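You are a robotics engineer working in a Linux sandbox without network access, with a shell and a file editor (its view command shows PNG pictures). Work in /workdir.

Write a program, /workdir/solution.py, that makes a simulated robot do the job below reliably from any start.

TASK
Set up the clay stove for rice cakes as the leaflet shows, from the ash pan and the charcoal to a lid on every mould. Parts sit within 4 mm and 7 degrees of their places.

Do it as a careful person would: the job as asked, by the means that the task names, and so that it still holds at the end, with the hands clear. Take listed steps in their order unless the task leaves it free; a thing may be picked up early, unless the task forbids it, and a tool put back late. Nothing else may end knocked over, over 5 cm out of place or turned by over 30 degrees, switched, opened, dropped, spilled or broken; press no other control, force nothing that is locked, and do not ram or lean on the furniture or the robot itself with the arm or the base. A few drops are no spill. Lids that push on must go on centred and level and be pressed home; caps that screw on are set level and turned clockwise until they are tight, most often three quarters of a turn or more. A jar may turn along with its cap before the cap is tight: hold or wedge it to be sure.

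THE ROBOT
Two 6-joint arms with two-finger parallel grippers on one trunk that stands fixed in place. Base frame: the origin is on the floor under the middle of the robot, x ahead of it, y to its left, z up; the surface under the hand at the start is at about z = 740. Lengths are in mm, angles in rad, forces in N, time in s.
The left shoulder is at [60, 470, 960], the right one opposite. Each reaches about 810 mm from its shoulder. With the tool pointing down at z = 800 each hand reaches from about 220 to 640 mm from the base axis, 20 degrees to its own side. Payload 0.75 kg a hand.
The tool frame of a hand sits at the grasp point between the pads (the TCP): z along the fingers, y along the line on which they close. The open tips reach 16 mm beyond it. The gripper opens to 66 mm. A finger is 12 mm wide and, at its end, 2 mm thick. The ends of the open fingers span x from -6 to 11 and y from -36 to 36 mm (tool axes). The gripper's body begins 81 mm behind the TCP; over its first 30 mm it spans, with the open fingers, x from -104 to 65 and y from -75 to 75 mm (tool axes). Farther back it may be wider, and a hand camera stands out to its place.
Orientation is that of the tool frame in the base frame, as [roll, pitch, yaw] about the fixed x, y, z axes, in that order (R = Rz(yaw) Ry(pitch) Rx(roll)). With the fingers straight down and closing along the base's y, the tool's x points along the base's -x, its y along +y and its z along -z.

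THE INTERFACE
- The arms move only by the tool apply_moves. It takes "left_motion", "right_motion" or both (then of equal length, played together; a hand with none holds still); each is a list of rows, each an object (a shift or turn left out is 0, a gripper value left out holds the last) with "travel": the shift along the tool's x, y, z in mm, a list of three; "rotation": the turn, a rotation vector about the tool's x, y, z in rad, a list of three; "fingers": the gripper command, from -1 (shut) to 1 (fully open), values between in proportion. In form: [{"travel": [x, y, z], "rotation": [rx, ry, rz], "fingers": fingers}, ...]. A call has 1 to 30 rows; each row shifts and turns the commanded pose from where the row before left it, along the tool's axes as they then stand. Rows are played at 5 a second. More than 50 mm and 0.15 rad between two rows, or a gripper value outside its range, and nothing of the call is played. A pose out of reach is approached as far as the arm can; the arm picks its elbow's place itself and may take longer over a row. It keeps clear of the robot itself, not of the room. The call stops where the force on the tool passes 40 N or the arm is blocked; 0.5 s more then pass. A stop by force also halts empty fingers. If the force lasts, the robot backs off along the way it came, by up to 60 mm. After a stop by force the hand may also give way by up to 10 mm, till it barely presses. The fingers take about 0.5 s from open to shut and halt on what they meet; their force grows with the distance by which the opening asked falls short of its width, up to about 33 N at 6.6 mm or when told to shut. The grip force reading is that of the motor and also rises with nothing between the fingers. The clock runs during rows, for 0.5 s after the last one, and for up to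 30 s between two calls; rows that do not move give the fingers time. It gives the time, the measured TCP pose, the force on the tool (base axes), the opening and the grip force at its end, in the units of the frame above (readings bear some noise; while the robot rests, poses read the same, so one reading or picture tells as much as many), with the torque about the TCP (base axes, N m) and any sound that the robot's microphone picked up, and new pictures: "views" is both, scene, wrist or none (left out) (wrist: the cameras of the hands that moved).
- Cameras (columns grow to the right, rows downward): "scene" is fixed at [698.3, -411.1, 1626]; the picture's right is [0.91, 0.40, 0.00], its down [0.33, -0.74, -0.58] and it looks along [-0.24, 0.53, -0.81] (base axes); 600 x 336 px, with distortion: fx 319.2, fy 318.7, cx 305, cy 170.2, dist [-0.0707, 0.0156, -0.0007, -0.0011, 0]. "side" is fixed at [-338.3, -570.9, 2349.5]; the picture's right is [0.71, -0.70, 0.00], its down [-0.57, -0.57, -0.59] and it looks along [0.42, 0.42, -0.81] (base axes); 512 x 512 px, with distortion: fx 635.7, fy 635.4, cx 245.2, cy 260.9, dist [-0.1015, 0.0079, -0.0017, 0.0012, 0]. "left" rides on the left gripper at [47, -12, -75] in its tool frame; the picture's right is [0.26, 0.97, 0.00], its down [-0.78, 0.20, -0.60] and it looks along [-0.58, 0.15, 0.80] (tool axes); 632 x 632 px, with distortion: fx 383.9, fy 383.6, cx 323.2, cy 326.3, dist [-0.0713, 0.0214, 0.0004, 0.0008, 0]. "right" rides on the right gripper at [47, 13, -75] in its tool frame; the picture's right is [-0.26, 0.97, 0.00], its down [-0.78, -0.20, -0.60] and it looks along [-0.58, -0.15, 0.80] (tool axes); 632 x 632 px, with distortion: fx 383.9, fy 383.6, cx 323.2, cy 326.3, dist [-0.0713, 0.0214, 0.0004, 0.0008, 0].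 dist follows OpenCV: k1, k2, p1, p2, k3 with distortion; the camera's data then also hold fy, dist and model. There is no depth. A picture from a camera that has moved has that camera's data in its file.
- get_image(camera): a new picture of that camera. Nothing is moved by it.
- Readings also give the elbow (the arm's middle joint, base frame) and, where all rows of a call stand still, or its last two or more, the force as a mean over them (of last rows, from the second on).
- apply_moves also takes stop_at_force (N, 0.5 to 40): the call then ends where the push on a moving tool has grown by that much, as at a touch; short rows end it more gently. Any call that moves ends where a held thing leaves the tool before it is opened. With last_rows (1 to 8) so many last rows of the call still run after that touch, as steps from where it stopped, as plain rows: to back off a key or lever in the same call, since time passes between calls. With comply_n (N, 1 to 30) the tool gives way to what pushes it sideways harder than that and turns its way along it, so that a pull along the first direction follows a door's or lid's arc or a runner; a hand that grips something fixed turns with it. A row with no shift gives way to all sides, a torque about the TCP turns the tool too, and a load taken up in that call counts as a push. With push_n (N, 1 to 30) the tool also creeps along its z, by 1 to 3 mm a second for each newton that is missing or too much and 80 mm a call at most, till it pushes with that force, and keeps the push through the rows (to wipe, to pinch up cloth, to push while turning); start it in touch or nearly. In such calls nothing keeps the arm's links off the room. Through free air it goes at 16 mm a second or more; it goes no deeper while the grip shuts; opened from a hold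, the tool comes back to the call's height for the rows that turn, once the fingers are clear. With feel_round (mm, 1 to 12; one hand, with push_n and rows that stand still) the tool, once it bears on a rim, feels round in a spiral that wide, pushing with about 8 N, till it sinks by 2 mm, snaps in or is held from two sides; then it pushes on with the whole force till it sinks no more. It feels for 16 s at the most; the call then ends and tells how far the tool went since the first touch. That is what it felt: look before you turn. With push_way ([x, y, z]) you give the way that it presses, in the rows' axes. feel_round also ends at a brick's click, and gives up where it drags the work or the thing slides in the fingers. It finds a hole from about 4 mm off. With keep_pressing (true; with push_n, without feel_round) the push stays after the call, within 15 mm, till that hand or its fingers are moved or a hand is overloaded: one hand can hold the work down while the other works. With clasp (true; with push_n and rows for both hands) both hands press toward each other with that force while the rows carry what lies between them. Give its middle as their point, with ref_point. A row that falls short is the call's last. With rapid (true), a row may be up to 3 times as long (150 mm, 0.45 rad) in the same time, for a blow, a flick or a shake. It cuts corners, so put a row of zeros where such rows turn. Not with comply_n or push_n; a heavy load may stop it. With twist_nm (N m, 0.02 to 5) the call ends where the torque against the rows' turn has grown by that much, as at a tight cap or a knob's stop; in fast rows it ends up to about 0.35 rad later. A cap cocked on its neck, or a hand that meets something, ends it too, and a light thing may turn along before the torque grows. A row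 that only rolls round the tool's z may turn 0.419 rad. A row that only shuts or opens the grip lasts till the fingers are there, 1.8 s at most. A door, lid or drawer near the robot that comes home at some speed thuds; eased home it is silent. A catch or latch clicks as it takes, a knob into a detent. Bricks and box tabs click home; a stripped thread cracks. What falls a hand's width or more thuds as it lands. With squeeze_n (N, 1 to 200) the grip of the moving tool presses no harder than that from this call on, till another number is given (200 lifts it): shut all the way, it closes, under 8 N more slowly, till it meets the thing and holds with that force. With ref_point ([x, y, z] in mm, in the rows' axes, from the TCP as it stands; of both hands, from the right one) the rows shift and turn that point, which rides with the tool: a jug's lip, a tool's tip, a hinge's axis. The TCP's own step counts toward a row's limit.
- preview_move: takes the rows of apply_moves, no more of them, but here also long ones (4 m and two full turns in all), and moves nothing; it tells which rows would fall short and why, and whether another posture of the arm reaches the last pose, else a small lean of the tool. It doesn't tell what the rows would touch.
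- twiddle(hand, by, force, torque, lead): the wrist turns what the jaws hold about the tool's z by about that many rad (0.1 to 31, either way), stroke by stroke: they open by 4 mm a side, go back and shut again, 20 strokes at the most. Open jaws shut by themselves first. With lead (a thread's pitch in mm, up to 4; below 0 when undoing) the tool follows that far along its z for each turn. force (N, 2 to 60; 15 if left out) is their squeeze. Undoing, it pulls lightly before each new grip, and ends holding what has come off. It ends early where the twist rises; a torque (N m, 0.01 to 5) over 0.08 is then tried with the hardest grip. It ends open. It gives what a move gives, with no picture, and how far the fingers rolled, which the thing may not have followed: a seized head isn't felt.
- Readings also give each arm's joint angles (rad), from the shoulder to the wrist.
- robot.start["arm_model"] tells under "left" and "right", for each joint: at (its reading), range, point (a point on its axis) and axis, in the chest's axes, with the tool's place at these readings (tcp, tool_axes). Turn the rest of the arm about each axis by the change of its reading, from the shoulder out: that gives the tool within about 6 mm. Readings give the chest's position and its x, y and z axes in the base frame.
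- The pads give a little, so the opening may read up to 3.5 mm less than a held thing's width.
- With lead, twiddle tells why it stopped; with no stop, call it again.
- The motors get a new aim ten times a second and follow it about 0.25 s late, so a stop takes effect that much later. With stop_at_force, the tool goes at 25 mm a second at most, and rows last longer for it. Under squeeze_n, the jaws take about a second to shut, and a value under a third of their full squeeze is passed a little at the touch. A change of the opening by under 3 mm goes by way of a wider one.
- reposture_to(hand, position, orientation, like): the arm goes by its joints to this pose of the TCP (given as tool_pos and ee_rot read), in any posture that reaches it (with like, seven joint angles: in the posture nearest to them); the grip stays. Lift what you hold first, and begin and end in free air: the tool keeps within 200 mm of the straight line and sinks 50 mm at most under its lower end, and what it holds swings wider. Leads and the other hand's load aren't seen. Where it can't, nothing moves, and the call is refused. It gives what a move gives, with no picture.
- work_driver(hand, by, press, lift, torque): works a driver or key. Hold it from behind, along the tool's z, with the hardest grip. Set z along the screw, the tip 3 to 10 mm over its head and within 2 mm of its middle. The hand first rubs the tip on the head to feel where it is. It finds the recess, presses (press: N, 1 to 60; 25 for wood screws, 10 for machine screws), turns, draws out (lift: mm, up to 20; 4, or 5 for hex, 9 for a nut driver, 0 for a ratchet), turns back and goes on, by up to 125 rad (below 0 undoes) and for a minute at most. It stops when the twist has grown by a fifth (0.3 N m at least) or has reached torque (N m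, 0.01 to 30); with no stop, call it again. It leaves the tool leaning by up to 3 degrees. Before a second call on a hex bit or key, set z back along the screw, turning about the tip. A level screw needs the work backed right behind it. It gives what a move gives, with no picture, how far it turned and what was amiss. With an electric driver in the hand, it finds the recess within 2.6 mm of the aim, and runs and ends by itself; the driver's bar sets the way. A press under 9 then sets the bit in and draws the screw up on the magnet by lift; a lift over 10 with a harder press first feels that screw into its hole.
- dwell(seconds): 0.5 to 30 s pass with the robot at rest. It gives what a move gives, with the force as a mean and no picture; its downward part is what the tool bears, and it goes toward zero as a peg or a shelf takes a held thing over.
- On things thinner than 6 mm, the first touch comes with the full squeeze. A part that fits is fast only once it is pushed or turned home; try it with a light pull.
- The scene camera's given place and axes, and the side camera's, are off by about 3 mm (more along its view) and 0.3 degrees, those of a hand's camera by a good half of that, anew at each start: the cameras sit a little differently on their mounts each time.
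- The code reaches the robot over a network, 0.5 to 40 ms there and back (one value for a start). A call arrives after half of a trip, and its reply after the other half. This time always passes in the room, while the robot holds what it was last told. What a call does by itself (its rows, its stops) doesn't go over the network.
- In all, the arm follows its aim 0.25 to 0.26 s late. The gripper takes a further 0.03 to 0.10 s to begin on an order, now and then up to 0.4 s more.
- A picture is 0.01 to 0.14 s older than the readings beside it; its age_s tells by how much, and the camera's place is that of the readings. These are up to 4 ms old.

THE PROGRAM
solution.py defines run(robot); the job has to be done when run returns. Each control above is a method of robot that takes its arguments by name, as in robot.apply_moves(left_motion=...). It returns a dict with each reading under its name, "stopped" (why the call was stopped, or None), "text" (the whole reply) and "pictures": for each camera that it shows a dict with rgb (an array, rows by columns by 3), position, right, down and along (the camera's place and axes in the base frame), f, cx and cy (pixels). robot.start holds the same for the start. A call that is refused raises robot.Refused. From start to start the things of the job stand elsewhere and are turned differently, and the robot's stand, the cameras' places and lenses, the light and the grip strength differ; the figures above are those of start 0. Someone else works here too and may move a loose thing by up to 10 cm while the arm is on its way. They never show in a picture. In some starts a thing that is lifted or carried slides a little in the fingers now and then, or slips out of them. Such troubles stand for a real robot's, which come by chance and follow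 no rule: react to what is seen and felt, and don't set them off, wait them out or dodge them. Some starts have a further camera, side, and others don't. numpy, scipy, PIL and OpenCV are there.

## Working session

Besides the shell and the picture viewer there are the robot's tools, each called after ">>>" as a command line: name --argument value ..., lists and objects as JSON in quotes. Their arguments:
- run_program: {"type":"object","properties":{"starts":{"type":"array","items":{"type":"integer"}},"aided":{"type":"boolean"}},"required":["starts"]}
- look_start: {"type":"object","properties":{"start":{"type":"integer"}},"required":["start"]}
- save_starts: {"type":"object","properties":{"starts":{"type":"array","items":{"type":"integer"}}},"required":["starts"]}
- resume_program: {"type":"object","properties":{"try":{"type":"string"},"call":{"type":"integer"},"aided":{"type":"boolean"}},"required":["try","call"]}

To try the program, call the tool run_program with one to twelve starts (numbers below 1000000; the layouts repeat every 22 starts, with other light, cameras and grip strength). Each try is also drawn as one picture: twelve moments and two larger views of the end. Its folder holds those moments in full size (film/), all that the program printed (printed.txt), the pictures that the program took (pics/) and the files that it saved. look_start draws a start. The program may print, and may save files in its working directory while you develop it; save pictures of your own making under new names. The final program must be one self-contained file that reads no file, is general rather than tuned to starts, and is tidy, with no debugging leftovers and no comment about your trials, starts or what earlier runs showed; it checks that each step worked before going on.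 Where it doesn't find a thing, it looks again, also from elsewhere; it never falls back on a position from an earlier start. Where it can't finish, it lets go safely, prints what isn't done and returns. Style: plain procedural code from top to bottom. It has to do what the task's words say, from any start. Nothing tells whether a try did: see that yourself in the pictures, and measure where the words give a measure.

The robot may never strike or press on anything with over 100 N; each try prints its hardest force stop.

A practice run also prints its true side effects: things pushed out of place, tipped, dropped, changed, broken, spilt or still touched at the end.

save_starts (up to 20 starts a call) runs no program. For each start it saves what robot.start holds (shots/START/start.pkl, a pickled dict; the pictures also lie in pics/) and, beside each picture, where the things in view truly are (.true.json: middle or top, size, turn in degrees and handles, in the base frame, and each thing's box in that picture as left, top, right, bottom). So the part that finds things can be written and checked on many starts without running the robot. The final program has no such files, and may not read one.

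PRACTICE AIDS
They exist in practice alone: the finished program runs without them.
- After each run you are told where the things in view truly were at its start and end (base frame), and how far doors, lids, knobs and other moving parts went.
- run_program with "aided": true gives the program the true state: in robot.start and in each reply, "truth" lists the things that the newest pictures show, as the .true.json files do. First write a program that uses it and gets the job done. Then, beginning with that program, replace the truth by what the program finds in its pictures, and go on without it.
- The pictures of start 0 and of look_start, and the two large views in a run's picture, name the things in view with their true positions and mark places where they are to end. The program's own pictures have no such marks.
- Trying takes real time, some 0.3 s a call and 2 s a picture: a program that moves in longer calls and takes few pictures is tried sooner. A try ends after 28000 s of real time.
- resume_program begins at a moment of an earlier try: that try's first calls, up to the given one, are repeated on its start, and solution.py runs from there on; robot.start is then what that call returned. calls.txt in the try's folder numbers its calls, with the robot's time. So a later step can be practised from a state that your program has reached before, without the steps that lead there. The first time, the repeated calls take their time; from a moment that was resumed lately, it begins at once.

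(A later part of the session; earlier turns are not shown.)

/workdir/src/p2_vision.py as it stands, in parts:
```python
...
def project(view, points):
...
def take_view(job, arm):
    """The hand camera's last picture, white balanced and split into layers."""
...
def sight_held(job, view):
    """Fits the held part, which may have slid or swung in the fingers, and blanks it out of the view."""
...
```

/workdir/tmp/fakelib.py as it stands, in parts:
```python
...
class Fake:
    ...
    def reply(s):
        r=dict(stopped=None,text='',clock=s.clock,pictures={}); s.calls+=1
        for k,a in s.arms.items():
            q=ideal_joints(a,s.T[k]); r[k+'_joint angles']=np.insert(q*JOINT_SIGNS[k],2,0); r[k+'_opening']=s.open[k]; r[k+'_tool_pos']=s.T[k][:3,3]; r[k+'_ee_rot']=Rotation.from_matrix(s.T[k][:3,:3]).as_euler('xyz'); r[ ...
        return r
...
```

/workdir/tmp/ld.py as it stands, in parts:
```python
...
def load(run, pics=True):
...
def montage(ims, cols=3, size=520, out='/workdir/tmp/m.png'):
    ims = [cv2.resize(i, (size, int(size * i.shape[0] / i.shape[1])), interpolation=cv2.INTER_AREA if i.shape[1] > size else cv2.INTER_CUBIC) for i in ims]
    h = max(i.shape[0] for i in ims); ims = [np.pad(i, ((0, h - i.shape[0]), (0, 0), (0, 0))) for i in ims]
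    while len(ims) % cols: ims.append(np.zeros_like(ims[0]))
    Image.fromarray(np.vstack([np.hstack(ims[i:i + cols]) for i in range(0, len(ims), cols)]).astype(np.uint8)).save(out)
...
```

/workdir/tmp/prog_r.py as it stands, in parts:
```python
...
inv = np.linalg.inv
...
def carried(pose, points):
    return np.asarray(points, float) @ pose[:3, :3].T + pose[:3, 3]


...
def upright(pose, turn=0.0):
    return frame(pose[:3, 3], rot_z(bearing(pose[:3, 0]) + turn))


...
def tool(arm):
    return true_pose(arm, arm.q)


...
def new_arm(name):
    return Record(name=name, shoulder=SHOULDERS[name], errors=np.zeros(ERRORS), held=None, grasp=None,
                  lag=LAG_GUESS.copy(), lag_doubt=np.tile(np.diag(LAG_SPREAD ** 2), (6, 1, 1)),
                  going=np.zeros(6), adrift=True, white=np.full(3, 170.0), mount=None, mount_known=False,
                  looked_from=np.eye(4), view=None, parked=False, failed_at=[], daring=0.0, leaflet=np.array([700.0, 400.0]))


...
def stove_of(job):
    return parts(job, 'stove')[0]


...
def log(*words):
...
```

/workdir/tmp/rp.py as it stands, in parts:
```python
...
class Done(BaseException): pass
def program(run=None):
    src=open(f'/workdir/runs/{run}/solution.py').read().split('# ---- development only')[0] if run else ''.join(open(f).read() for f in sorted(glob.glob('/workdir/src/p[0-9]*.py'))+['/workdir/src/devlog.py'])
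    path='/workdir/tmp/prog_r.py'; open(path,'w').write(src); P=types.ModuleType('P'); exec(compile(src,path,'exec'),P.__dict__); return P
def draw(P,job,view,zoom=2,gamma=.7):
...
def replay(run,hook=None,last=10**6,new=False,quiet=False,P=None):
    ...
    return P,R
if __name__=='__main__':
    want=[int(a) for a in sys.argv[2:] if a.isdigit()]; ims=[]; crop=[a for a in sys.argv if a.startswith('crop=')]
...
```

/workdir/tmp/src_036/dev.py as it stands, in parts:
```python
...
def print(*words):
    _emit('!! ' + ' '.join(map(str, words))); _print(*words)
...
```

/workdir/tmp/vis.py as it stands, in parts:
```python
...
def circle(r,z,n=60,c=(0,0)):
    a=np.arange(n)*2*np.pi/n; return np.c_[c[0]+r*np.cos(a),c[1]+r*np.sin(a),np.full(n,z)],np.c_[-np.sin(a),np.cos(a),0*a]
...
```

View /workdir/runs/037_start169/film.png

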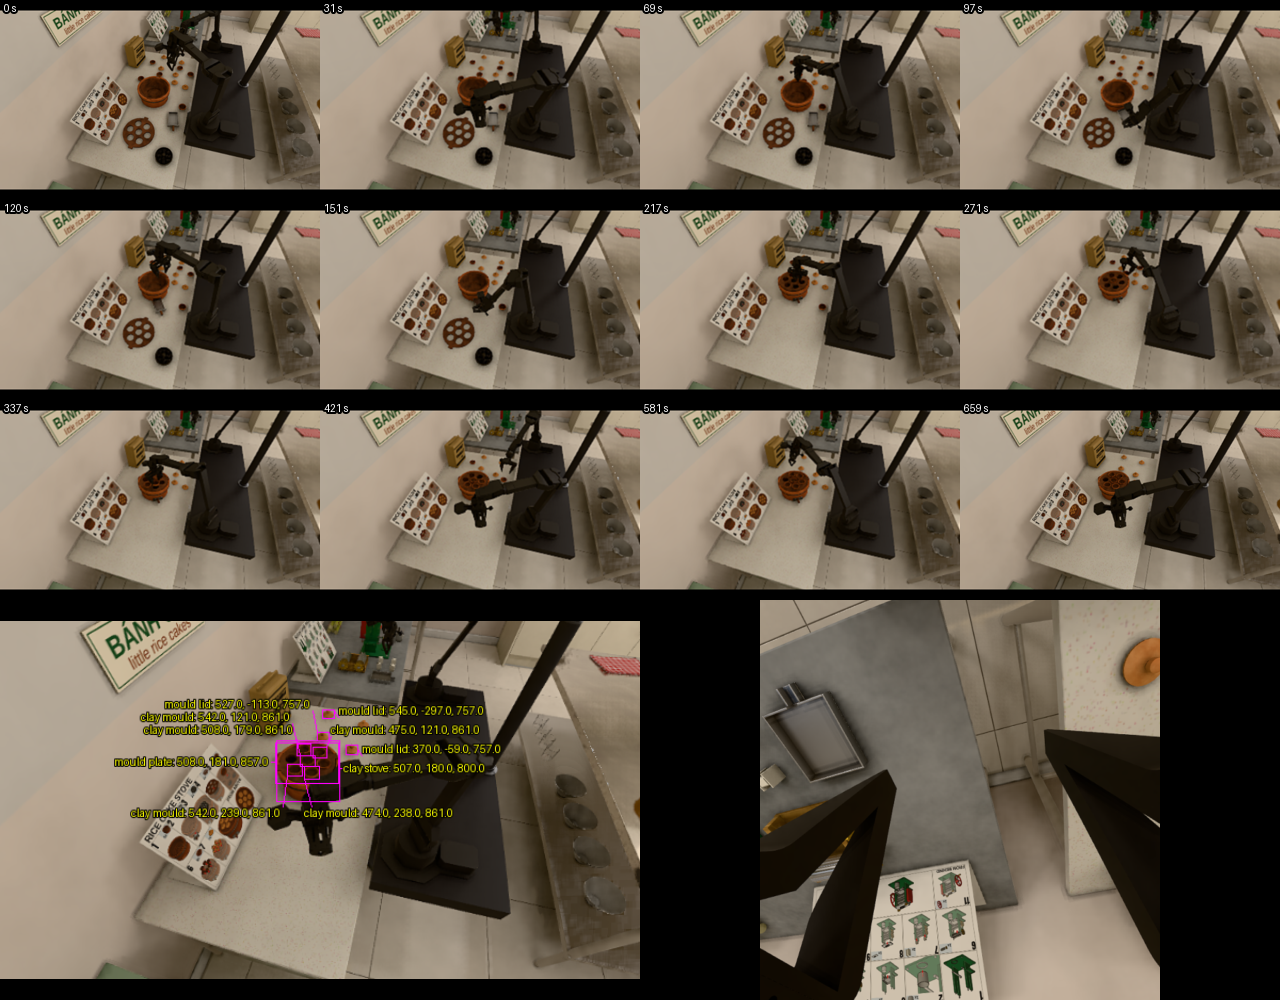

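```bash
cd /workdir/tmp && python - <<'EOF'
import pickle,numpy as np
L=pickle.load(open('/workdir/runs/037_start169/log.pkl','rb'))
for i in list(range(36,80))+list(range(140,160)):
    T=L[i][2].get('truth') or []
    d={t['name'].split()[-1]:t for t in T}
    print(i,L[i][0][:6],'pic' if L[i][2]['pictures'] else '   ',[(n,np.round(d[n]['centre'],1).tolist(),d[n]['yaw'],d[n]['tilt']) for n in('stove','pan') if n in d],L[i][2]['left_force'],L[i][2]['left_tool_pos'],str(L[i][2].get('stopped'))[:30])
EOF
python rp.py 037_start169 39 41 42 44 45 47 48 54 55
```

```text
36 apply_ pic [('stove', [448.0, 277.0, 800.0], -150.0, 0), ('pan', [285.0, 442.0, 793.0], -168.0, 0)] [-1.5, -0.1, -7.8] [273.1, 508.2, 800.7] None
37 apply_ pic [('stove', [448.0, 277.0, 800.0], -150.0, 0), ('pan', [334.0, 456.0, 813.0], -137.0, 2)] [2.0, 1.0, 4.1] [292.5, 508.2, 823.9] None
38 apply_     [('stove', [448.0, 277.0, 800.0], -150.0, 0), ('pan', [338.0, 444.0, 783.0], -137.0, 1)] [2.2, 2.2, 2.5] [295.2, 497.8, 792.3] None
39 apply_ pic [('stove', [448.0, 277.0, 800.0], -150.0, 0), ('pan', [335.0, 443.0, 762.0], -138.0, 2)] [0.0, -0.7, 2.2] [291.8, 498.1, 771.0] None
40 apply_     [('stove', [448.0, 277.0, 800.0], -150.0, 0), ('pan', [337.0, 442.0, 769.0], -137.0, 2)] [-3.1, -0.7, -6.1] [294.0, 496.4, 778.5] None
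41 apply_ pic [('stove', [448.0, 277.0, 800.0], -150.0, 0), ('pan', [341.0, 439.0, 769.0], -138.0, 1)] [-7.4, -2.4, 1.4] [297.8, 494.1, 778.3] None
42 apply_ pic [('stove', [448.0, 277.0, 800.0], -150.0, 0), ('pan', [342.0, 436.0, 769.0], -138.0, 1)] [-7.4, -1.4, 2.9] [299.4, 491.1, 778.7] None
43 apply_     [('stove', [448.0, 277.0, 800.0], -150.0, 0), ('pan', [340.0, 443.0, 767.0], -136.0, 2)] [8.5, 2.5, -7.6] [295.7, 496.2, 777.5] None
44 apply_ pic [('stove', [448.0, 277.0, 800.0], -150.0, 0), ('pan', [341.0, 439.0, 769.0], -136.0, 2)] [7.4, 4.5, -5.4] [296.3, 492.7, 778.2] None
45 apply_ pic [('stove', [448.0, 277.0, 800.0], -150.0, 0), ('pan', [343.0, 437.0, 770.0], -137.0, 3)] [-3.2, 5.5, 2.1] [297.1, 491.9, 774.0] None
46 apply_     [('stove', [448.0, 277.0, 800.0], -150.0, 0), ('pan', [345.0, 440.0, 772.0], -135.0, 3)] [3.0, -0.4, 0.5] [297.2, 494.2, 774.8] None
47 apply_ pic [('stove', [448.0, 277.0, 800.0], -150.0, 0), ('pan', [344.0, 439.0, 771.0], -136.0, 3)] [1.4, 2.8, 1.6] [296.9, 493.2, 774.4] None
48 apply_ pic [('stove', [448.0, 277.0, 800.0], -150.0, 0), ('pan', [344.0, 438.0, 771.0], -136.0, 3)] [-2.9, 6.8, 1.5] [296.6, 492.4, 774.3] None
49 apply_     [('stove', [454.0, 268.0, 800.0], -149.0, 0), ('pan', [347.0, 426.0, 768.0], -135.0, 5)] [-5.6, 15.2, 0.5] [298.7, 478.9, 769.3] None
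50 apply_     [('stove', [461.0, 257.0, 800.0], -149.0, 0), ('pan', [370.0, 422.0, 768.0], -148.0, 5)] [-16.7, 12.7, 3.0] [335.9, 482.5, 770.8] None
51 apply_     [('stove', [507.0, 180.0, 800.0], -150.0, 0), ('pan', [417.0, 346.0, 766.0], -147.0, 7)] [-15.4, 16.4, 4.7] [383.9, 405.7, 766.6] None
52 apply_     [('stove', [507.0, 180.0, 800.0], -150.0, 0), ('pan', [418.0, 346.0, 758.0], -148.0, 3)] [-7.6, 0.6, 2.1] [387.1, 397.5, 768.8] None
53 apply_     [('stove', [507.0, 180.0, 800.0], -150.0, 0), ('pan', [418.0, 346.0, 758.0], -148.0, 3)] [9.6, -0.8, -6.6] [375.5, 413.7, 808.1] None
54 apply_     [('stove', [507.0, 180.0, 800.0], -150.0, 0), ('pan', [418.0, 346.0, 758.0], -148.0, 3)] [-1.4, -1.4, -8.1] [367.3, 426.3, 855.7] None
55 apply_ pic [('stove', [507.0, 180.0, 800.0], -150.0, 0), ('pan', [418.0, 346.0, 758.0], -148.0, 3)] [-9.4, 5.9, -6.6] [411.1, 282.9, 1055.0] None
56 apply_ pic [('stove', [507.0, 180.0, 800.0], -150.0, 0), ('pan', [418.0, 346.0, 758.0], -148.0, 3)] [-19.4, 13.4, -5.0] [571.8, 122.3, 935.4] None
57 apply_ pic [('stove', [507.0, 180.0, 800.0], -150.0, 0), ('pan', [418.0, 346.0, 758.0], -148.0, 3)] [-18.9, 10.7, -8.2] [557.0, 166.9, 1023.6] None
58 apply_ pic [('stove', [507.0, 180.0, 800.0], -150.0, 0), ('pan', [418.0, 346.0, 758.0], -148.0, 3)] [8.5, 3.2, -2.0] [357.1, 455.7, 884.7] None
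59 apply_ pic [('stove', [507.0, 180.0, 800.0], -150.0, 0), ('pan', [418.0, 346.0, 758.0], -148.0, 3)] [-8.5, -0.4, 4.5] [379.4, 428.7, 808.9] None
60 apply_     [('stove', [507.0, 180.0, 800.0], -150.0, 0), ('pan', [418.0, 346.0, 758.0], -148.0, 3)] [3.3, 1.3, 3.0] [376.0, 417.3, 782.9] None
61 apply_     [('stove', [507.0, 180.0, 800.0], -150.0, 0), ('pan', [418.0, 346.0, 758.0], -148.0, 3)] [-7.6, 0.0, 4.5] [382.4, 410.2, 764.3] None
62 apply_     [('stove', [507.0, 180.0, 800.0], -150.0, 0), ('pan', [418.0, 346.0, 758.0], -148.0, 3)] [-7.7, 0.9, 5.6] [382.7, 410.2, 764.2] None
63 apply_     [('stove', [507.0, 180.0, 800.0], -150.0, 0), ('pan', [411.0, 357.0, 762.0], -148.0, 4)] [7.6, 0.1, -9.1] [375.6, 420.5, 767.3] None
64 apply_ pic [('stove', [507.0, 180.0, 800.0], -150.0, 0), ('pan', [396.0, 347.0, 766.0], -137.0, 2)] [6.8, 2.5, -9.1] [348.2, 403.2, 773.3] None
65 apply_     [('stove', [507.0, 180.0, 800.0], -150.0, 0), ('pan', [399.0, 348.0, 769.0], -134.0, 4)] [-1.0, 2.6, -5.4] [352.0, 402.0, 783.6] None
66 apply_ pic [('stove', [507.0, 180.0, 800.0], -150.0, 0), ('pan', [399.0, 345.0, 770.0], -135.0, 4)] [-2.2, 2.2, -5.8] [352.7, 399.4, 784.3] None
67 apply_ pic [('stove', [507.0, 180.0, 800.0], -150.0, 0), ('pan', [399.0, 337.0, 771.0], -137.0, 1)] [1.5, 1.6, 3.7] [353.9, 393.6, 781.8] None
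68 apply_     [('stove', [507.0, 180.0, 800.0], -150.0, 0), ('pan', [396.0, 345.0, 769.0], -137.0, 1)] [8.2, 0.8, -8.4] [349.3, 400.5, 780.0] None
69 apply_ pic [('stove', [507.0, 180.0, 800.0], -150.0, 0), ('pan', [398.0, 342.0, 770.0], -137.0, 1)] [-1.3, 3.4, -6.3] [351.5, 397.7, 781.3] None
70 apply_ pic [('stove', [507.0, 180.0, 800.0], -150.0, 0), ('pan', [399.0, 340.0, 769.0], -137.0, 1)] [-6.0, 2.1, 3.7] [352.5, 395.6, 780.3] None
71 apply_     [('stove', [507.0, 180.0, 800.0], -150.0, 0), ('pan', [397.0, 349.0, 770.0], -134.0, 2)] [9.2, 1.1, -8.4] [348.3, 402.9, 780.7] None
72 apply_ pic [('stove', [507.0, 180.0, 800.0], -150.0, 0), ('pan', [399.0, 343.0, 769.0], -135.0, 2)] [-7.4, 0.3, 3.5] [350.4, 397.6, 779.9] None
73 apply_ pic [('stove', [507.0, 180.0, 800.0], -150.0, 0), ('pan', [401.0, 340.0, 770.0], -135.0, 1)] [-8.3, 6.5, 5.5] [353.0, 394.9, 780.2] None
74 apply_     [('stove', [507.0, 180.0, 800.0], -150.0, 0), ('pan', [402.0, 324.0, 768.0], -135.0, 1)] [2.7, 1.0, 1.2] [352.9, 378.5, 777.8] None
75 apply_     [('stove', [507.0, 180.0, 800.0], -150.0, 0), ('pan', [425.0, 317.0, 767.0], -148.0, 1)] [-7.2, -1.2, 2.3] [391.6, 380.0, 778.7] None
76 apply_     [('stove', [507.0, 180.0, 800.0], -150.0, 0), ('pan', [470.0, 244.0, 764.0], -149.0, 1)] [-17.3, 9.2, 12.4] [438.2, 306.7, 774.5] None
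77 apply_     [('stove', [507.0, 180.0, 800.0], -150.0, 0), ('pan', [470.0, 244.0, 764.0], -149.0, 0)] [-7.8, 1.4, 3.8] [441.5, 304.5, 774.3] None
78 apply_     [('stove', [507.0, 180.0, 800.0], -150.0, 0), ('pan', [470.0, 244.0, 764.0], -149.0, 0)] [8.0, -3.2, -4.6] [424.8, 321.7, 812.7] None
79 apply_     [('stove', [507.0, 180.0, 800.0], -150.0, 0), ('pan', [470.0, 244.0, 764.0], -149.0, 0)] [9.1, -2.8, -4.2] [414.0, 337.9, 857.4] None
140 apply_     [('stove', [507.0, 180.0, 800.0], -150.0, 0), ('pan', [470.0, 244.0, 764.0], -149.0, 0)] [-1.4, -0.4, -7.0] [508.9, 174.4, 901.6] None
141 apply_ pic [('stove', [507.0, 180.0, 800.0], -150.0, 0), ('pan', [470.0, 244.0, 764.0], -149.0, 0)] [-2.0, 2.3, -5.8] [509.3, 174.3, 957.2] None
142 apply_ pic [('stove', [507.0, 180.0, 800.0], -150.0, 0), ('pan', [470.0, 244.0, 764.0], -149.0, 0)] [-8.3, 11.5, 1.9] [435.7, 44.9, 836.6] None
143 apply_     [('stove', [507.0, 180.0, 800.0], -150.0, 0), ('pan', [470.0, 244.0, 764.0], -149.0, 0)] [-11.3, 14.6, 2.4] [445.4, 41.2, 792.6] None
144 apply_     [('stove', [507.0, 180.0, 800.0], -150.0, 0), ('pan', [470.0, 244.0, 764.0], -149.0, 0)] [-4.0, 4.7, 3.9] [446.9, 38.9, 794.6] None
145 apply_     [('stove', [507.0, 180.0, 800.0], -150.0, 0), ('pan', [470.0, 244.0, 764.0], -149.0, 0)] [-14.5, 20.3, 4.5] [448.4, 37.1, 794.3] None
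146 apply_     [('stove', [507.0, 180.0, 800.0], -150.0, 0), ('pan', [470.0, 244.0, 764.0], -149.0, 0)] [-15.0, 19.9, 2.8] [444.9, 41.0, 785.2] None
147 apply_     [('stove', [507.0, 180.0, 800.0], -150.0, 0), ('pan', [470.0, 244.0, 764.0], -149.0, 0)] [0.9, -1.2, 2.8] [444.9, 40.8, 785.8] None
148 apply_     [('stove', [507.0, 180.0, 800.0], -150.0, 0), ('pan', [470.0, 244.0, 764.0], -149.0, 0)] [-0.8, 0.5, 6.2] [450.4, 44.9, 771.6] None
149 apply_     [('stove', [507.0, 180.0, 800.0], -150.0, 0), ('pan', [470.0, 244.0, 764.0], -149.0, 0)] [-12.2, 17.3, 6.4] [450.3, 45.0, 771.3] None
150 apply_     [('stove', [507.0, 180.0, 800.0], -150.0, 0), ('pan', [470.0, 244.0, 764.0], -149.0, 0)] [-12.2, 16.4, 5.1] [450.2, 45.0, 771.3] None
151 apply_     [('stove', [507.0, 180.0, 800.0], -150.0, 0), ('pan', [470.0, 244.0, 764.0], -149.0, 0)] [-22.2, 30.8, 6.6] [447.9, 39.4, 781.9] None
152 apply_     [('stove', [507.0, 180.0, 800.0], -150.0, 0), ('pan', [470.0, 244.0, 764.0], -149.0, 0)] [-22.3, 31.2, 5.5] [448.0, 38.7, 783.6] None
153 apply_     [('stove', [507.0, 180.0, 800.0], -150.0, 0), ('pan', [470.0, 244.0, 764.0], -149.0, 0)] [7.6, -10.4, 0.1] [448.9, 36.8, 787.5] stopped in row 2 (left hand): 
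154 apply_     [('stove', [507.0, 180.0, 800.0], -150.0, 0), ('pan', [470.0, 244.0, 764.0], -149.0, 0)] [7.7, -11.1, 0.0] [448.5, 37.3, 786.4] None
155 apply_     [('stove', [507.0, 180.0, 800.0], -150.0, 0), ('pan', [470.0, 244.0, 764.0], -149.0, 0)] [14.8, -20.8, -2.3] [433.3, 38.6, 842.1] None
156 repost     [('stove', [507.0, 180.0, 800.0], -150.0, 0), ('pan', [470.0, 244.0, 764.0], -149.0, 0)] [-14.6, 19.3, -2.1] [433.7, 36.7, 849.8] None
157 apply_ pic [('stove', [507.0, 180.0, 800.0], -150.0, 0), ('pan', [470.0, 244.0, 764.0], -149.0, 0)] [1.6, -3.2, 4.3] [280.3, -7.4, 804.4] None
158 apply_     [('stove', [507.0, 180.0, 800.0], -150.0, 0), ('pan', [470.0, 244.0, 764.0], -149.0, 0)] [0.9, -2.3, 3.4] [280.2, -7.2, 804.1] None
159 apply_     [('stove', [507.0, 180.0, 800.0], -150.0, 0), ('pan', [470.0, 244.0, 764.0], -149.0, 0)] [5.5, -10.0, -4.3] [274.5, 4.1, 843.4] None
39 tilt 20.4 [296. 491. 770.] [('stove', 1.0), ('pan', 0.84)]
41 tilt 20.7 [301. 487. 777.] [('stove', 1.0), ('pan', 0.69)]
42 tilt 20.8 [303. 484. 778.] [('stove', 1.0), ('pan', 0.8)]
44 tilt 20.6 [301. 486. 777.] [('stove', 0.8), ('pan', 0.81)]
45 tilt 24.7 [303. 485. 773.] [('pan', 0.72)]
47 tilt 25.3 [303. 487. 774.] [('pan', 0.65)]
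48 tilt 25.3 [303. 486. 774.] [('pan', 0.76)]
55 tilt 0.5 [ 417.  292. 1053.] [('plate', 0.93), ('lid', 1.0), ('stove', 0.77), ('pan', 1.0)]
```

View /workdir/tmp/m.png

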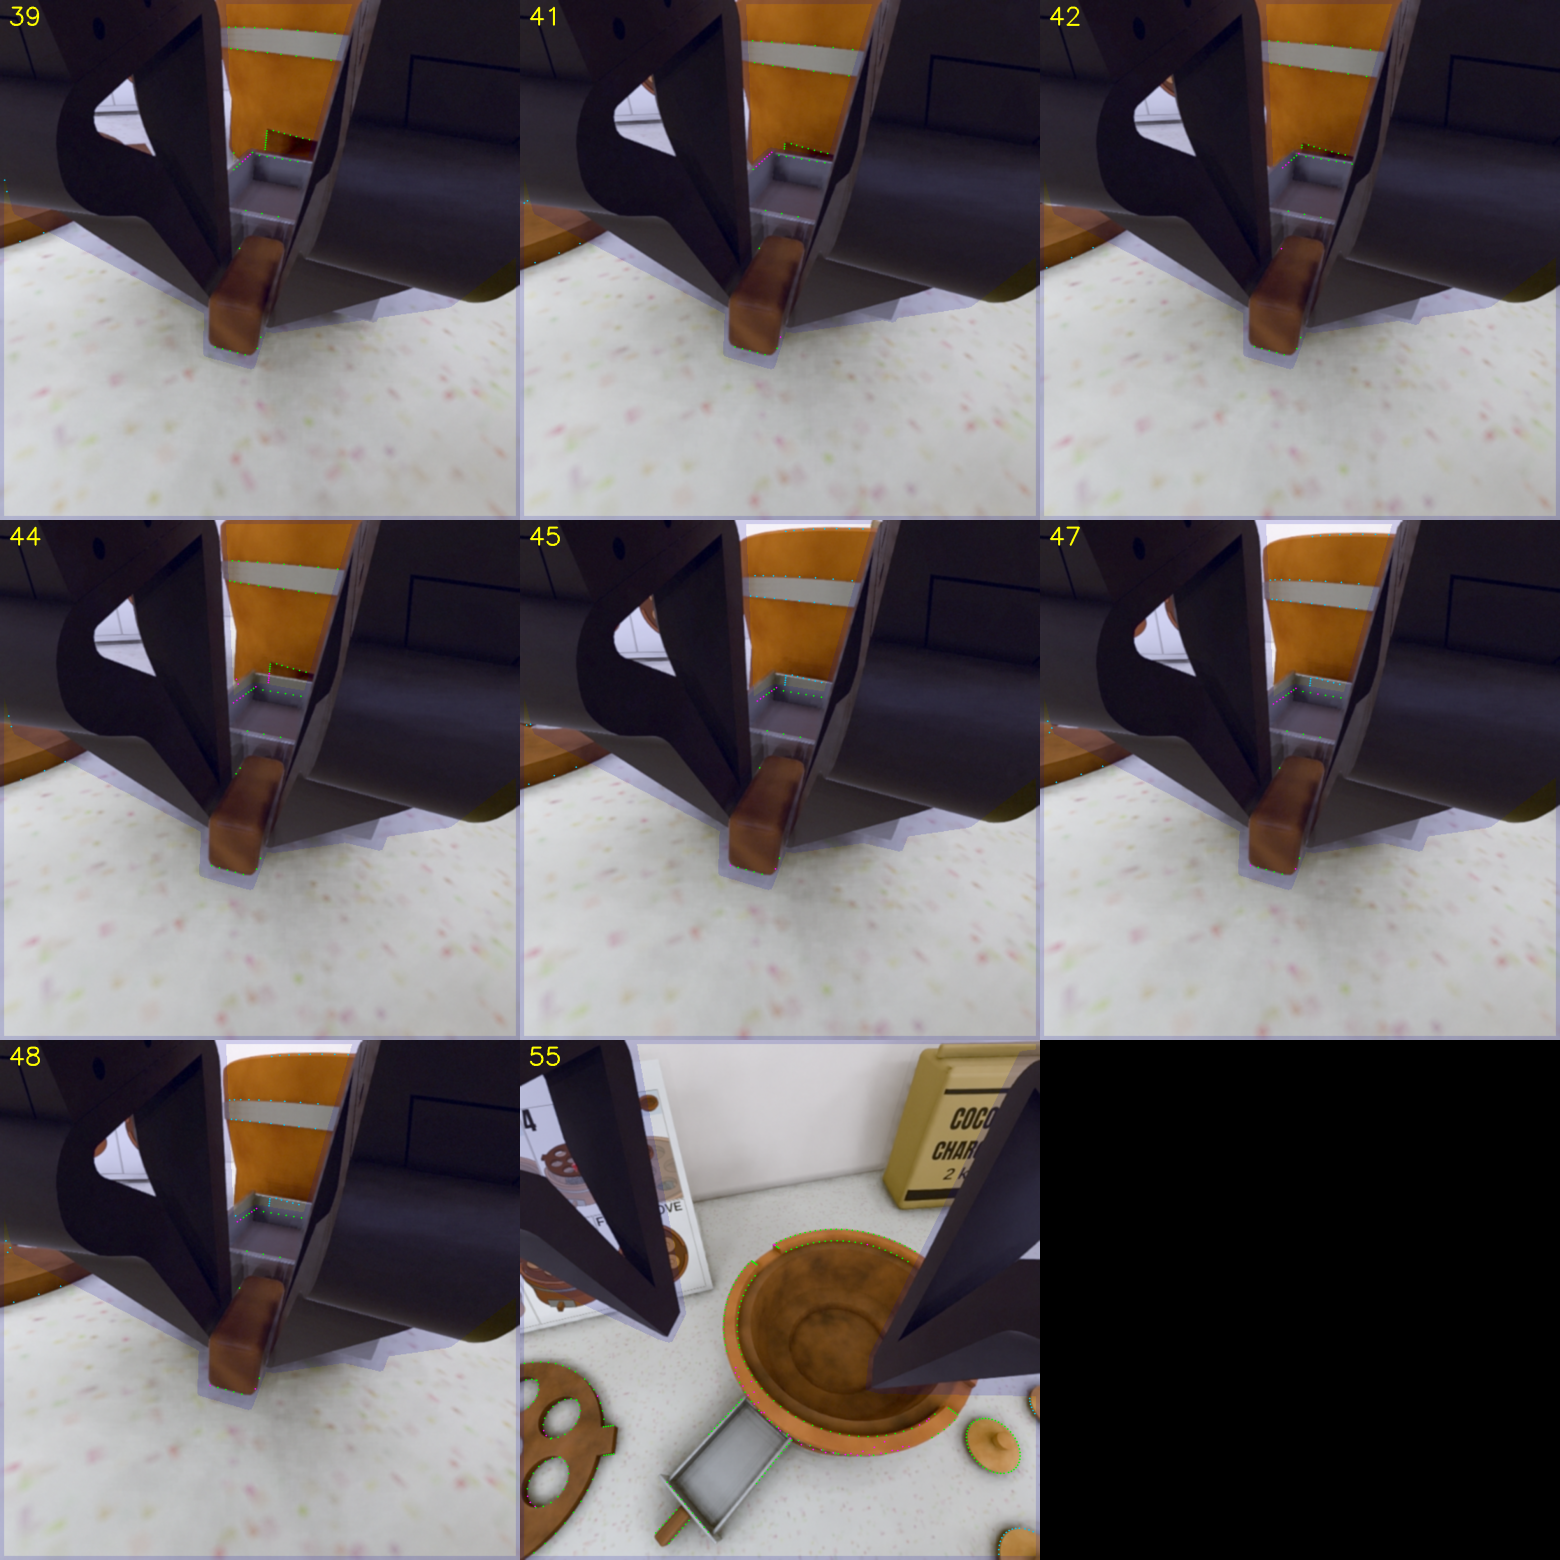

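```bash
cd /workdir/tmp && cat > panv.py <<'EOF'
# gathers the views with the pan in the hand
from rp import *
import sys,os
def one(run):
    P=program(run); out=[]; sh=P.sight_held; L=None
    def hooked(job,view):
        a=view.arm
        if a.held.kind=='pan':
            rec=dict(run=run,call=job.robot.i,hold=id(a.plan),pic={k:v for k,v in view.lens.items()},white=a.white.copy(),mount=a.mount.copy(),opening=a.opening,before=a.grasp.copy(),name=a.name,truth=job.reply.get('truth'),first=a.plan.hold.copy(),width=a.plan.width)
            out.append(rec); keep.append(a.plan)
        sh(job,view)
    keep=[]
    P.sight_held=hooked
    def hook(P,i,job,v):
        if out and out[-1]['call']==i: out[-1].update(after=v.arm.grasp.copy(),tool=P.tool(v.arm),stove=P.stove_of(job).pose.copy())
        if job.seats[0].part: raise Done()
    replay(run,hook,260,quiet=True,P=P)
    pickle.dump(out,open(f'/workdir/tmp/panv/{run}.pkl','wb')); print(run,len(out),flush=True)
os.makedirs('/workdir/tmp/panv',exist_ok=True)
runs=[d.split('/')[-1] for d in sorted(glob.glob('/workdir/runs/0[23]*'),reverse=True) if os.path.exists(d+'/log.pkl') and d.split('/')[-1][:3] in ('037','032','030','029','028','027','026','024','023')]
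import io,contextlib
for r in runs[int(sys.argv[1])::2]:
    try: one(r)
    except Exception as e: print(r,'ERR',e)
EOF
sed -i "s#path='/workdir/tmp/prog_r.py'#path='/workdir/tmp/prog_r%s.py'%os.environ.get('K','')#" rp.py; ls -d ../runs/0[23]*/log.pkl | cut -d/ -f3 | cut -c1-3 | uniq -c | tr '\n' ' '; (K=0 OMP_NUM_THREADS=1 timeout 560 python panv.py 0 > panv0.out 2>&1 & K=1 OMP_NUM_THREADS=1 timeout 560 python panv.py 1 > panv1.out 2>&1; wait); grep -h "^0" panv0.out panv1.out | tr '\n' ';'
```

```text
      5 020       6 021      10 022      11 023      10 024       1 026      10 029      10 030       3 032       4 033       4 034       4 035       4 036      10 037 037_start174 11;037_start172 7;037_start170 24;037_start168 7;037_start166 7;032_start149 7;032_start141 5;030_start137 7;030_start135 9;030_start133 18;030_start131 9;030_start120 11;029_start128 5;029_start126 7;029_start124 7;029_start122 5;029_start120 31;024_start97 5;024_start109 7;024_start107 7;024_start105 7;024_start103 10;023_start99 5;023_start96 4;023_start94 7;023_start92 5;023_start90 7;037_start173 5;037_start171 7;037_start169 16;037_start167 7;037_start165 5;032_start143 5;030_start138 9;030_start136 5;030_start134 11;030_start132 8;030_start130 9;029_start129 7;029_start127 9;029_start125 5;bash: 30654 Killed                     K=1 OMP_NUM_THREADS=1 timeout 560 python panv.py 1 > panv1.out 2>&1
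```

```bash
cd /workdir/tmp && cat > pane.py <<'EOF'
from rp import *
import sys,itertools
def seqs():
    S=[]
    for f in sorted(glob.glob('/workdir/tmp/panv/*.pkl')):
        R=[r for r in pickle.load(open(f,'rb')) if 'after' in r and r['width']>8]
        S+=[list(g) for _,g in itertools.groupby(R,key=lambda r:r['hold'])]
    return S
def mkview(P,r):
    arm=P.new_arm(r['name']); arm.mount,arm.mount_known,arm.opening,arm.white=r['mount'],True,r['opening'],r['white']
    job=P.Record(reply={'pictures':{r['name']:r['pic']},'clock':1.0},things=[P.Record(kind='stove',pose=r['stove'],base=None)])
    arm.held=P.Record(kind='pan',mass=0.15); arm.T=r['tool']; P.tool=lambda a:a.T
    return job,arm,P.take_view(job,arm)
def nose(P,r,grasp): return P.carried(r['first']@grasp,[0,77,22])-[0,77,22]
def evaluate(P,S,show=True):
    jumps=[];sups=[]
    for s in S:
        g=s[0]['before']; row=[]
        for r in s:
            job,arm,v=mkview(P,r); arm.grasp=g.copy(); P.sight_held(job,v); g=arm.grasp; r['new']=g; r['found']=arm.held.found if arm.held.seen else None
            out=-P.carried(P.inv(P.upright(r['stove'])@P.PAN_HOME)@r['tool']@g,P.PAN_NOSE)[1]+77
            row.append((nose(P,r,g),arm.held.found.support if arm.held.seen else 0,out))
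        d=np.array([b[0]-a[0] for a,b in zip(row,row[1:])]).reshape(-1,3); jumps+=d.tolist(); sups+=[x[1] for x in row]
        if show and len(d) and (show==2 or np.abs(d[:,[0,2]]).max()>1.8): print(s[0]['run'],s[0]['call'],' '.join('(%.1f %.1f|%d)'%(x[0][0],x[0][2],x[1]*100) for x in row))
    J=np.abs(np.array(jumps)); print('jump side',np.percentile(J[:,0],[50,90,97,100]).round(2),'rise',np.percentile(J[:,2],[50,90,97,100]).round(2),'support',np.percentile(sups,[0,3,10,50]).round(2))
def crop(P,r,grasp=None,found=None,size=110,zoom=4):
    job,arm,v=mkview(P,r); grasp=r['after'] if grasp is None else grasp; pose=P.inv(r['mount'])@grasp
    c=P.project(v,P.carried(pose,[0,35,22])); x0,y0=(c-size/2).astype(int)
    im=(255*(np.clip(v.rgb,0,255)/255)**.7).astype(np.uint8)[y0:y0+size,x0:x0+size]; im=cv2.resize(im,None,fx=zoom,fy=zoom,interpolation=cv2.INTER_CUBIC)
    if found is not None:
        for p,o in zip(P.project(v,P.carried(found.pose,found.edges[:,:3])),found.on_edge): cv2.circle(im,(int(((p[0]-x0)*zoom+(zoom-1)/2)*16),int(((p[1]-y0)*zoom+(zoom-1)/2)*16)),24,(0,255,0) if o else (255,0,255),-1,cv2.LINE_AA,4)
    im=im[::-1,::-1].copy(); cv2.putText(im,'%s %d'%(r['run'][:3]+r['run'][9:],r['call']),(5,20),0,.6,(255,255,0),2); return im
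if __name__=='__main__':
    P=program(); S=seqs(); print(len(S),sum(map(len,S))); evaluate(P,S)
    ims=[crop(P,s[3],s[3]['new'],s[3]['found']) for s in S if len(s)>4][-16:]
    montage(ims,cols=4,size=400)
EOF
python pane.py
```

```text
50 315
023_start92 68 (0.3 0.8|100) (0.6 0.1|100) (4.4 -0.0|79) (4.4 0.0|76) (4.5 -0.0|80)
023_start94 117 (-0.7 0.1|97) (-1.1 0.4|100) (3.2 0.1|87) (3.1 0.2|72) (3.3 0.2|76)
023_start99 64 (1.2 1.4|92) (1.5 0.8|100) (-2.0 0.6|84) (-1.3 0.6|79) (-1.1 0.6|76)
024_start107 68 (2.9 -0.6|100) (1.5 -0.5|100) (5.9 -0.7|73) (5.9 -0.7|70) (6.1 -0.7|73)
024_start109 75 (1.0 -0.2|100) (-0.3 -0.0|100) (3.7 -0.3|86) (4.1 -0.2|84) (4.4 -0.3|84)
029_start120 63 (2.1 0.5|87) (1.2 0.9|100) (1.8 0.7|83) (6.2 0.7|87) (6.0 0.7|76) (-0.5 5.2|85) (-0.6 5.0|93) (-0.6 5.0|93) (-0.4 5.3|79) (-0.2 5.0|96) (-0.6 5.3|80) (-0.7 5.3|79) (-6.3 2.9|70) (-8.7 12.0|62) (-3.9 11.4|90) (0.6 17.8|83) (3.9 18.0|79) (3.6 17.9|70) (0.0 18.4|92) (-3.9 17.9|75) (-6.1 17.8|73) (-7.0 17.8|78) (-7.1 23.0|87) (-6.7 23.1|87) (-7.3 23.5|80) (-6.9 23.1|84) (-6.4 23.0|82) (-5.8 23.0|84) (-5.1 23.0|84)
029_start122 60 (1.0 1.2|100) (-0.0 0.6|92) (5.0 0.4|83) (5.1 0.5|76) (5.0 0.5|72)
029_start124 47 (-0.2 2.0|96) (0.2 1.3|100) (0.6 1.2|70) (3.7 1.2|76) (3.6 1.3|69) (3.7 1.3|69) (4.1 1.2|69)
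029_start125 37 (0.5 0.7|100) (1.2 10.1|69) (-3.2 6.3|93) (5.1 6.5|83) (4.9 6.5|70)
029_start126 89 (1.6 -0.4|97) (0.6 0.0|100) (4.7 -0.3|84) (4.4 -0.3|76) (4.9 -0.3|80)
029_start127 46 (-0.8 0.5|100) (-0.1 0.0|100) (0.1 -0.1|83) (-0.0 -0.1|83) (3.4 -0.2|87) (3.4 -0.1|80) (3.4 -0.2|80)
029_start129 55 (0.0 -0.1|96) (-0.2 -3.5|100) (-3.6 -3.7|80) (-3.0 -3.8|76) (-1.6 -3.8|69) (-2.2 -3.8|73) (-2.5 -3.8|73)
030_start120 62 (1.6 0.3|93) (0.9 0.6|100) (1.7 0.4|79) (1.4 0.4|79) (5.1 0.4|87) (5.0 0.5|73) (4.5 0.5|80) (4.8 0.4|72) (4.6 0.4|73)
030_start131 75 (0.8 1.1|91) (0.5 0.5|100) (0.3 0.4|83) (4.1 0.3|87) (4.2 0.3|80) (4.2 0.3|80) (4.2 0.3|80)
030_start132 61 (-1.8 0.0|92) (-1.0 -0.3|100) (-0.6 -0.5|65) (3.2 -0.5|73) (3.1 -0.5|70) (1.3 2.8|83) (2.2 3.2|76) (2.2 3.2|74)
030_start133 86 (1.2 -0.5|96) (0.6 -0.3|100) (1.4 -0.5|76) (2.3 -0.8|97) (4.1 -0.6|80) (1.9 -4.2|64) (1.5 -4.2|76) (2.0 -4.1|72)
030_start133 114 (0.9 -2.2|95) (0.9 -2.2|100) (1.2 -2.5|72) (0.9 -2.5|72) (1.1 -2.5|72) (3.7 -0.2|80) (3.8 -0.2|76) (3.7 -0.2|80)
030_start134 51 (-0.6 0.2|96) (-3.2 -11.6|85)
030_start134 67 (0.2 1.2|95) (-1.1 -6.2|100) (-1.2 -6.4|100) (-1.2 -6.5|100) (-1.3 -6.5|100) (-1.3 -6.4|100) (-1.4 -6.5|100) (-1.4 -6.5|100) (-1.4 -6.5|100)
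030_start136 60 (-0.2 0.7|96) (0.3 0.2|100) (4.5 0.0|76) (4.5 -0.1|70) (4.4 -0.0|70)
030_start137 51 (-0.3 0.6|96) (-0.5 -1.6|78)
030_start138 54 (1.7 0.9|100) (1.0 1.1|100) (1.8 0.9|75) (2.4 0.8|75) (5.1 0.9|80) (5.5 1.0|69) (5.5 0.9|73)
032_start143 67 (-1.2 -0.0|92) (-1.0 3.7|100) (-4.4 3.5|84) (-3.3 3.5|75) (-3.4 3.5|72)
032_start149 56 (-0.6 -6.5|95) (-0.6 4.3|100) (-0.8 4.1|79) (-0.9 4.1|79) (-1.0 4.1|75)
037_start165 82 (-0.7 0.8|92) (0.6 -1.2|76) (2.6 7.5|76) (2.6 7.5|73) (2.6 7.5|76)
037_start166 72 (2.2 2.3|91) (-1.3 39.5|100)
037_start167 41 (-2.1 0.8|100) (-1.0 0.4|100) (1.4 -4.3|82) (6.1 -4.4|91) (6.6 -4.4|72) (6.3 -4.5|76) (6.1 -4.5|76)
037_start168 49 (-0.1 2.2|100) (0.3 1.6|100) (-3.1 1.4|85) (-1.9 1.4|68) (-1.7 1.4|73) (0.8 1.3|76) (1.3 1.4|73)
037_start169 36 (1.6 0.6|100) (1.1 0.4|100) (0.7 0.3|80) (0.3 0.2|69) (5.0 0.2|80) (5.1 0.2|70) (5.1 0.1|74) (5.0 -0.3|69) (5.0 -0.3|70)
037_start169 64 (6.2 7.8|73) (-0.2 3.0|62) (1.7 2.9|73) (1.4 3.0|72) (6.1 3.0|83) (6.0 3.0|76) (6.1 3.0|72)
037_start170 75 (1.0 -0.8|100) (0.4 -0.4|100) (4.4 -0.5|87) (4.2 -0.5|73) (4.1 -0.5|80) (4.1 -0.5|76) (0.8 -1.0|90) (4.2 -0.6|87) (4.2 -0.5|80) (4.5 -1.0|76) (3.2 -3.1|83) (3.5 -3.1|79)
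037_start170 108 (1.3 0.5|100) (1.1 0.9|100) (1.1 0.7|83) (1.9 0.7|79) (5.3 0.6|84) (5.8 5.5|76) (5.9 5.4|76) (5.8 5.4|80) (5.7 5.3|76) (5.6 5.2|76)
037_start171 46 (0.3 0.6|96) (0.7 0.3|96) (0.6 0.2|80) (0.5 0.1|76) (3.1 -0.4|94)
037_start172 41 (1.8 0.1|96) (-0.1 -10.4|95) (-0.4 -10.3|76) (-0.3 -10.4|80) (-0.9 -10.5|72) (-0.8 -10.5|79) (-1.7 -10.5|79)
037_start173 50 (-1.1 0.2|100) (-3.9 -5.3|80) (-2.5 -5.5|78) (3.9 -5.4|83) (3.8 -5.4|76)
037_start174 76 (1.4 -1.4|100) (0.5 -0.9|96) (0.2 -1.1|80) (1.0 -1.2|76) (1.0 -1.5|85) (0.8 -1.1|80) (4.3 -1.1|80) (4.3 -1.1|73) (4.3 -1.1|76)
jump side [0.37 3.52 4.73 8.35] rise [ 0.09  1.17  6.45 37.27] support [0.62 0.69 0.72 0.83]
```

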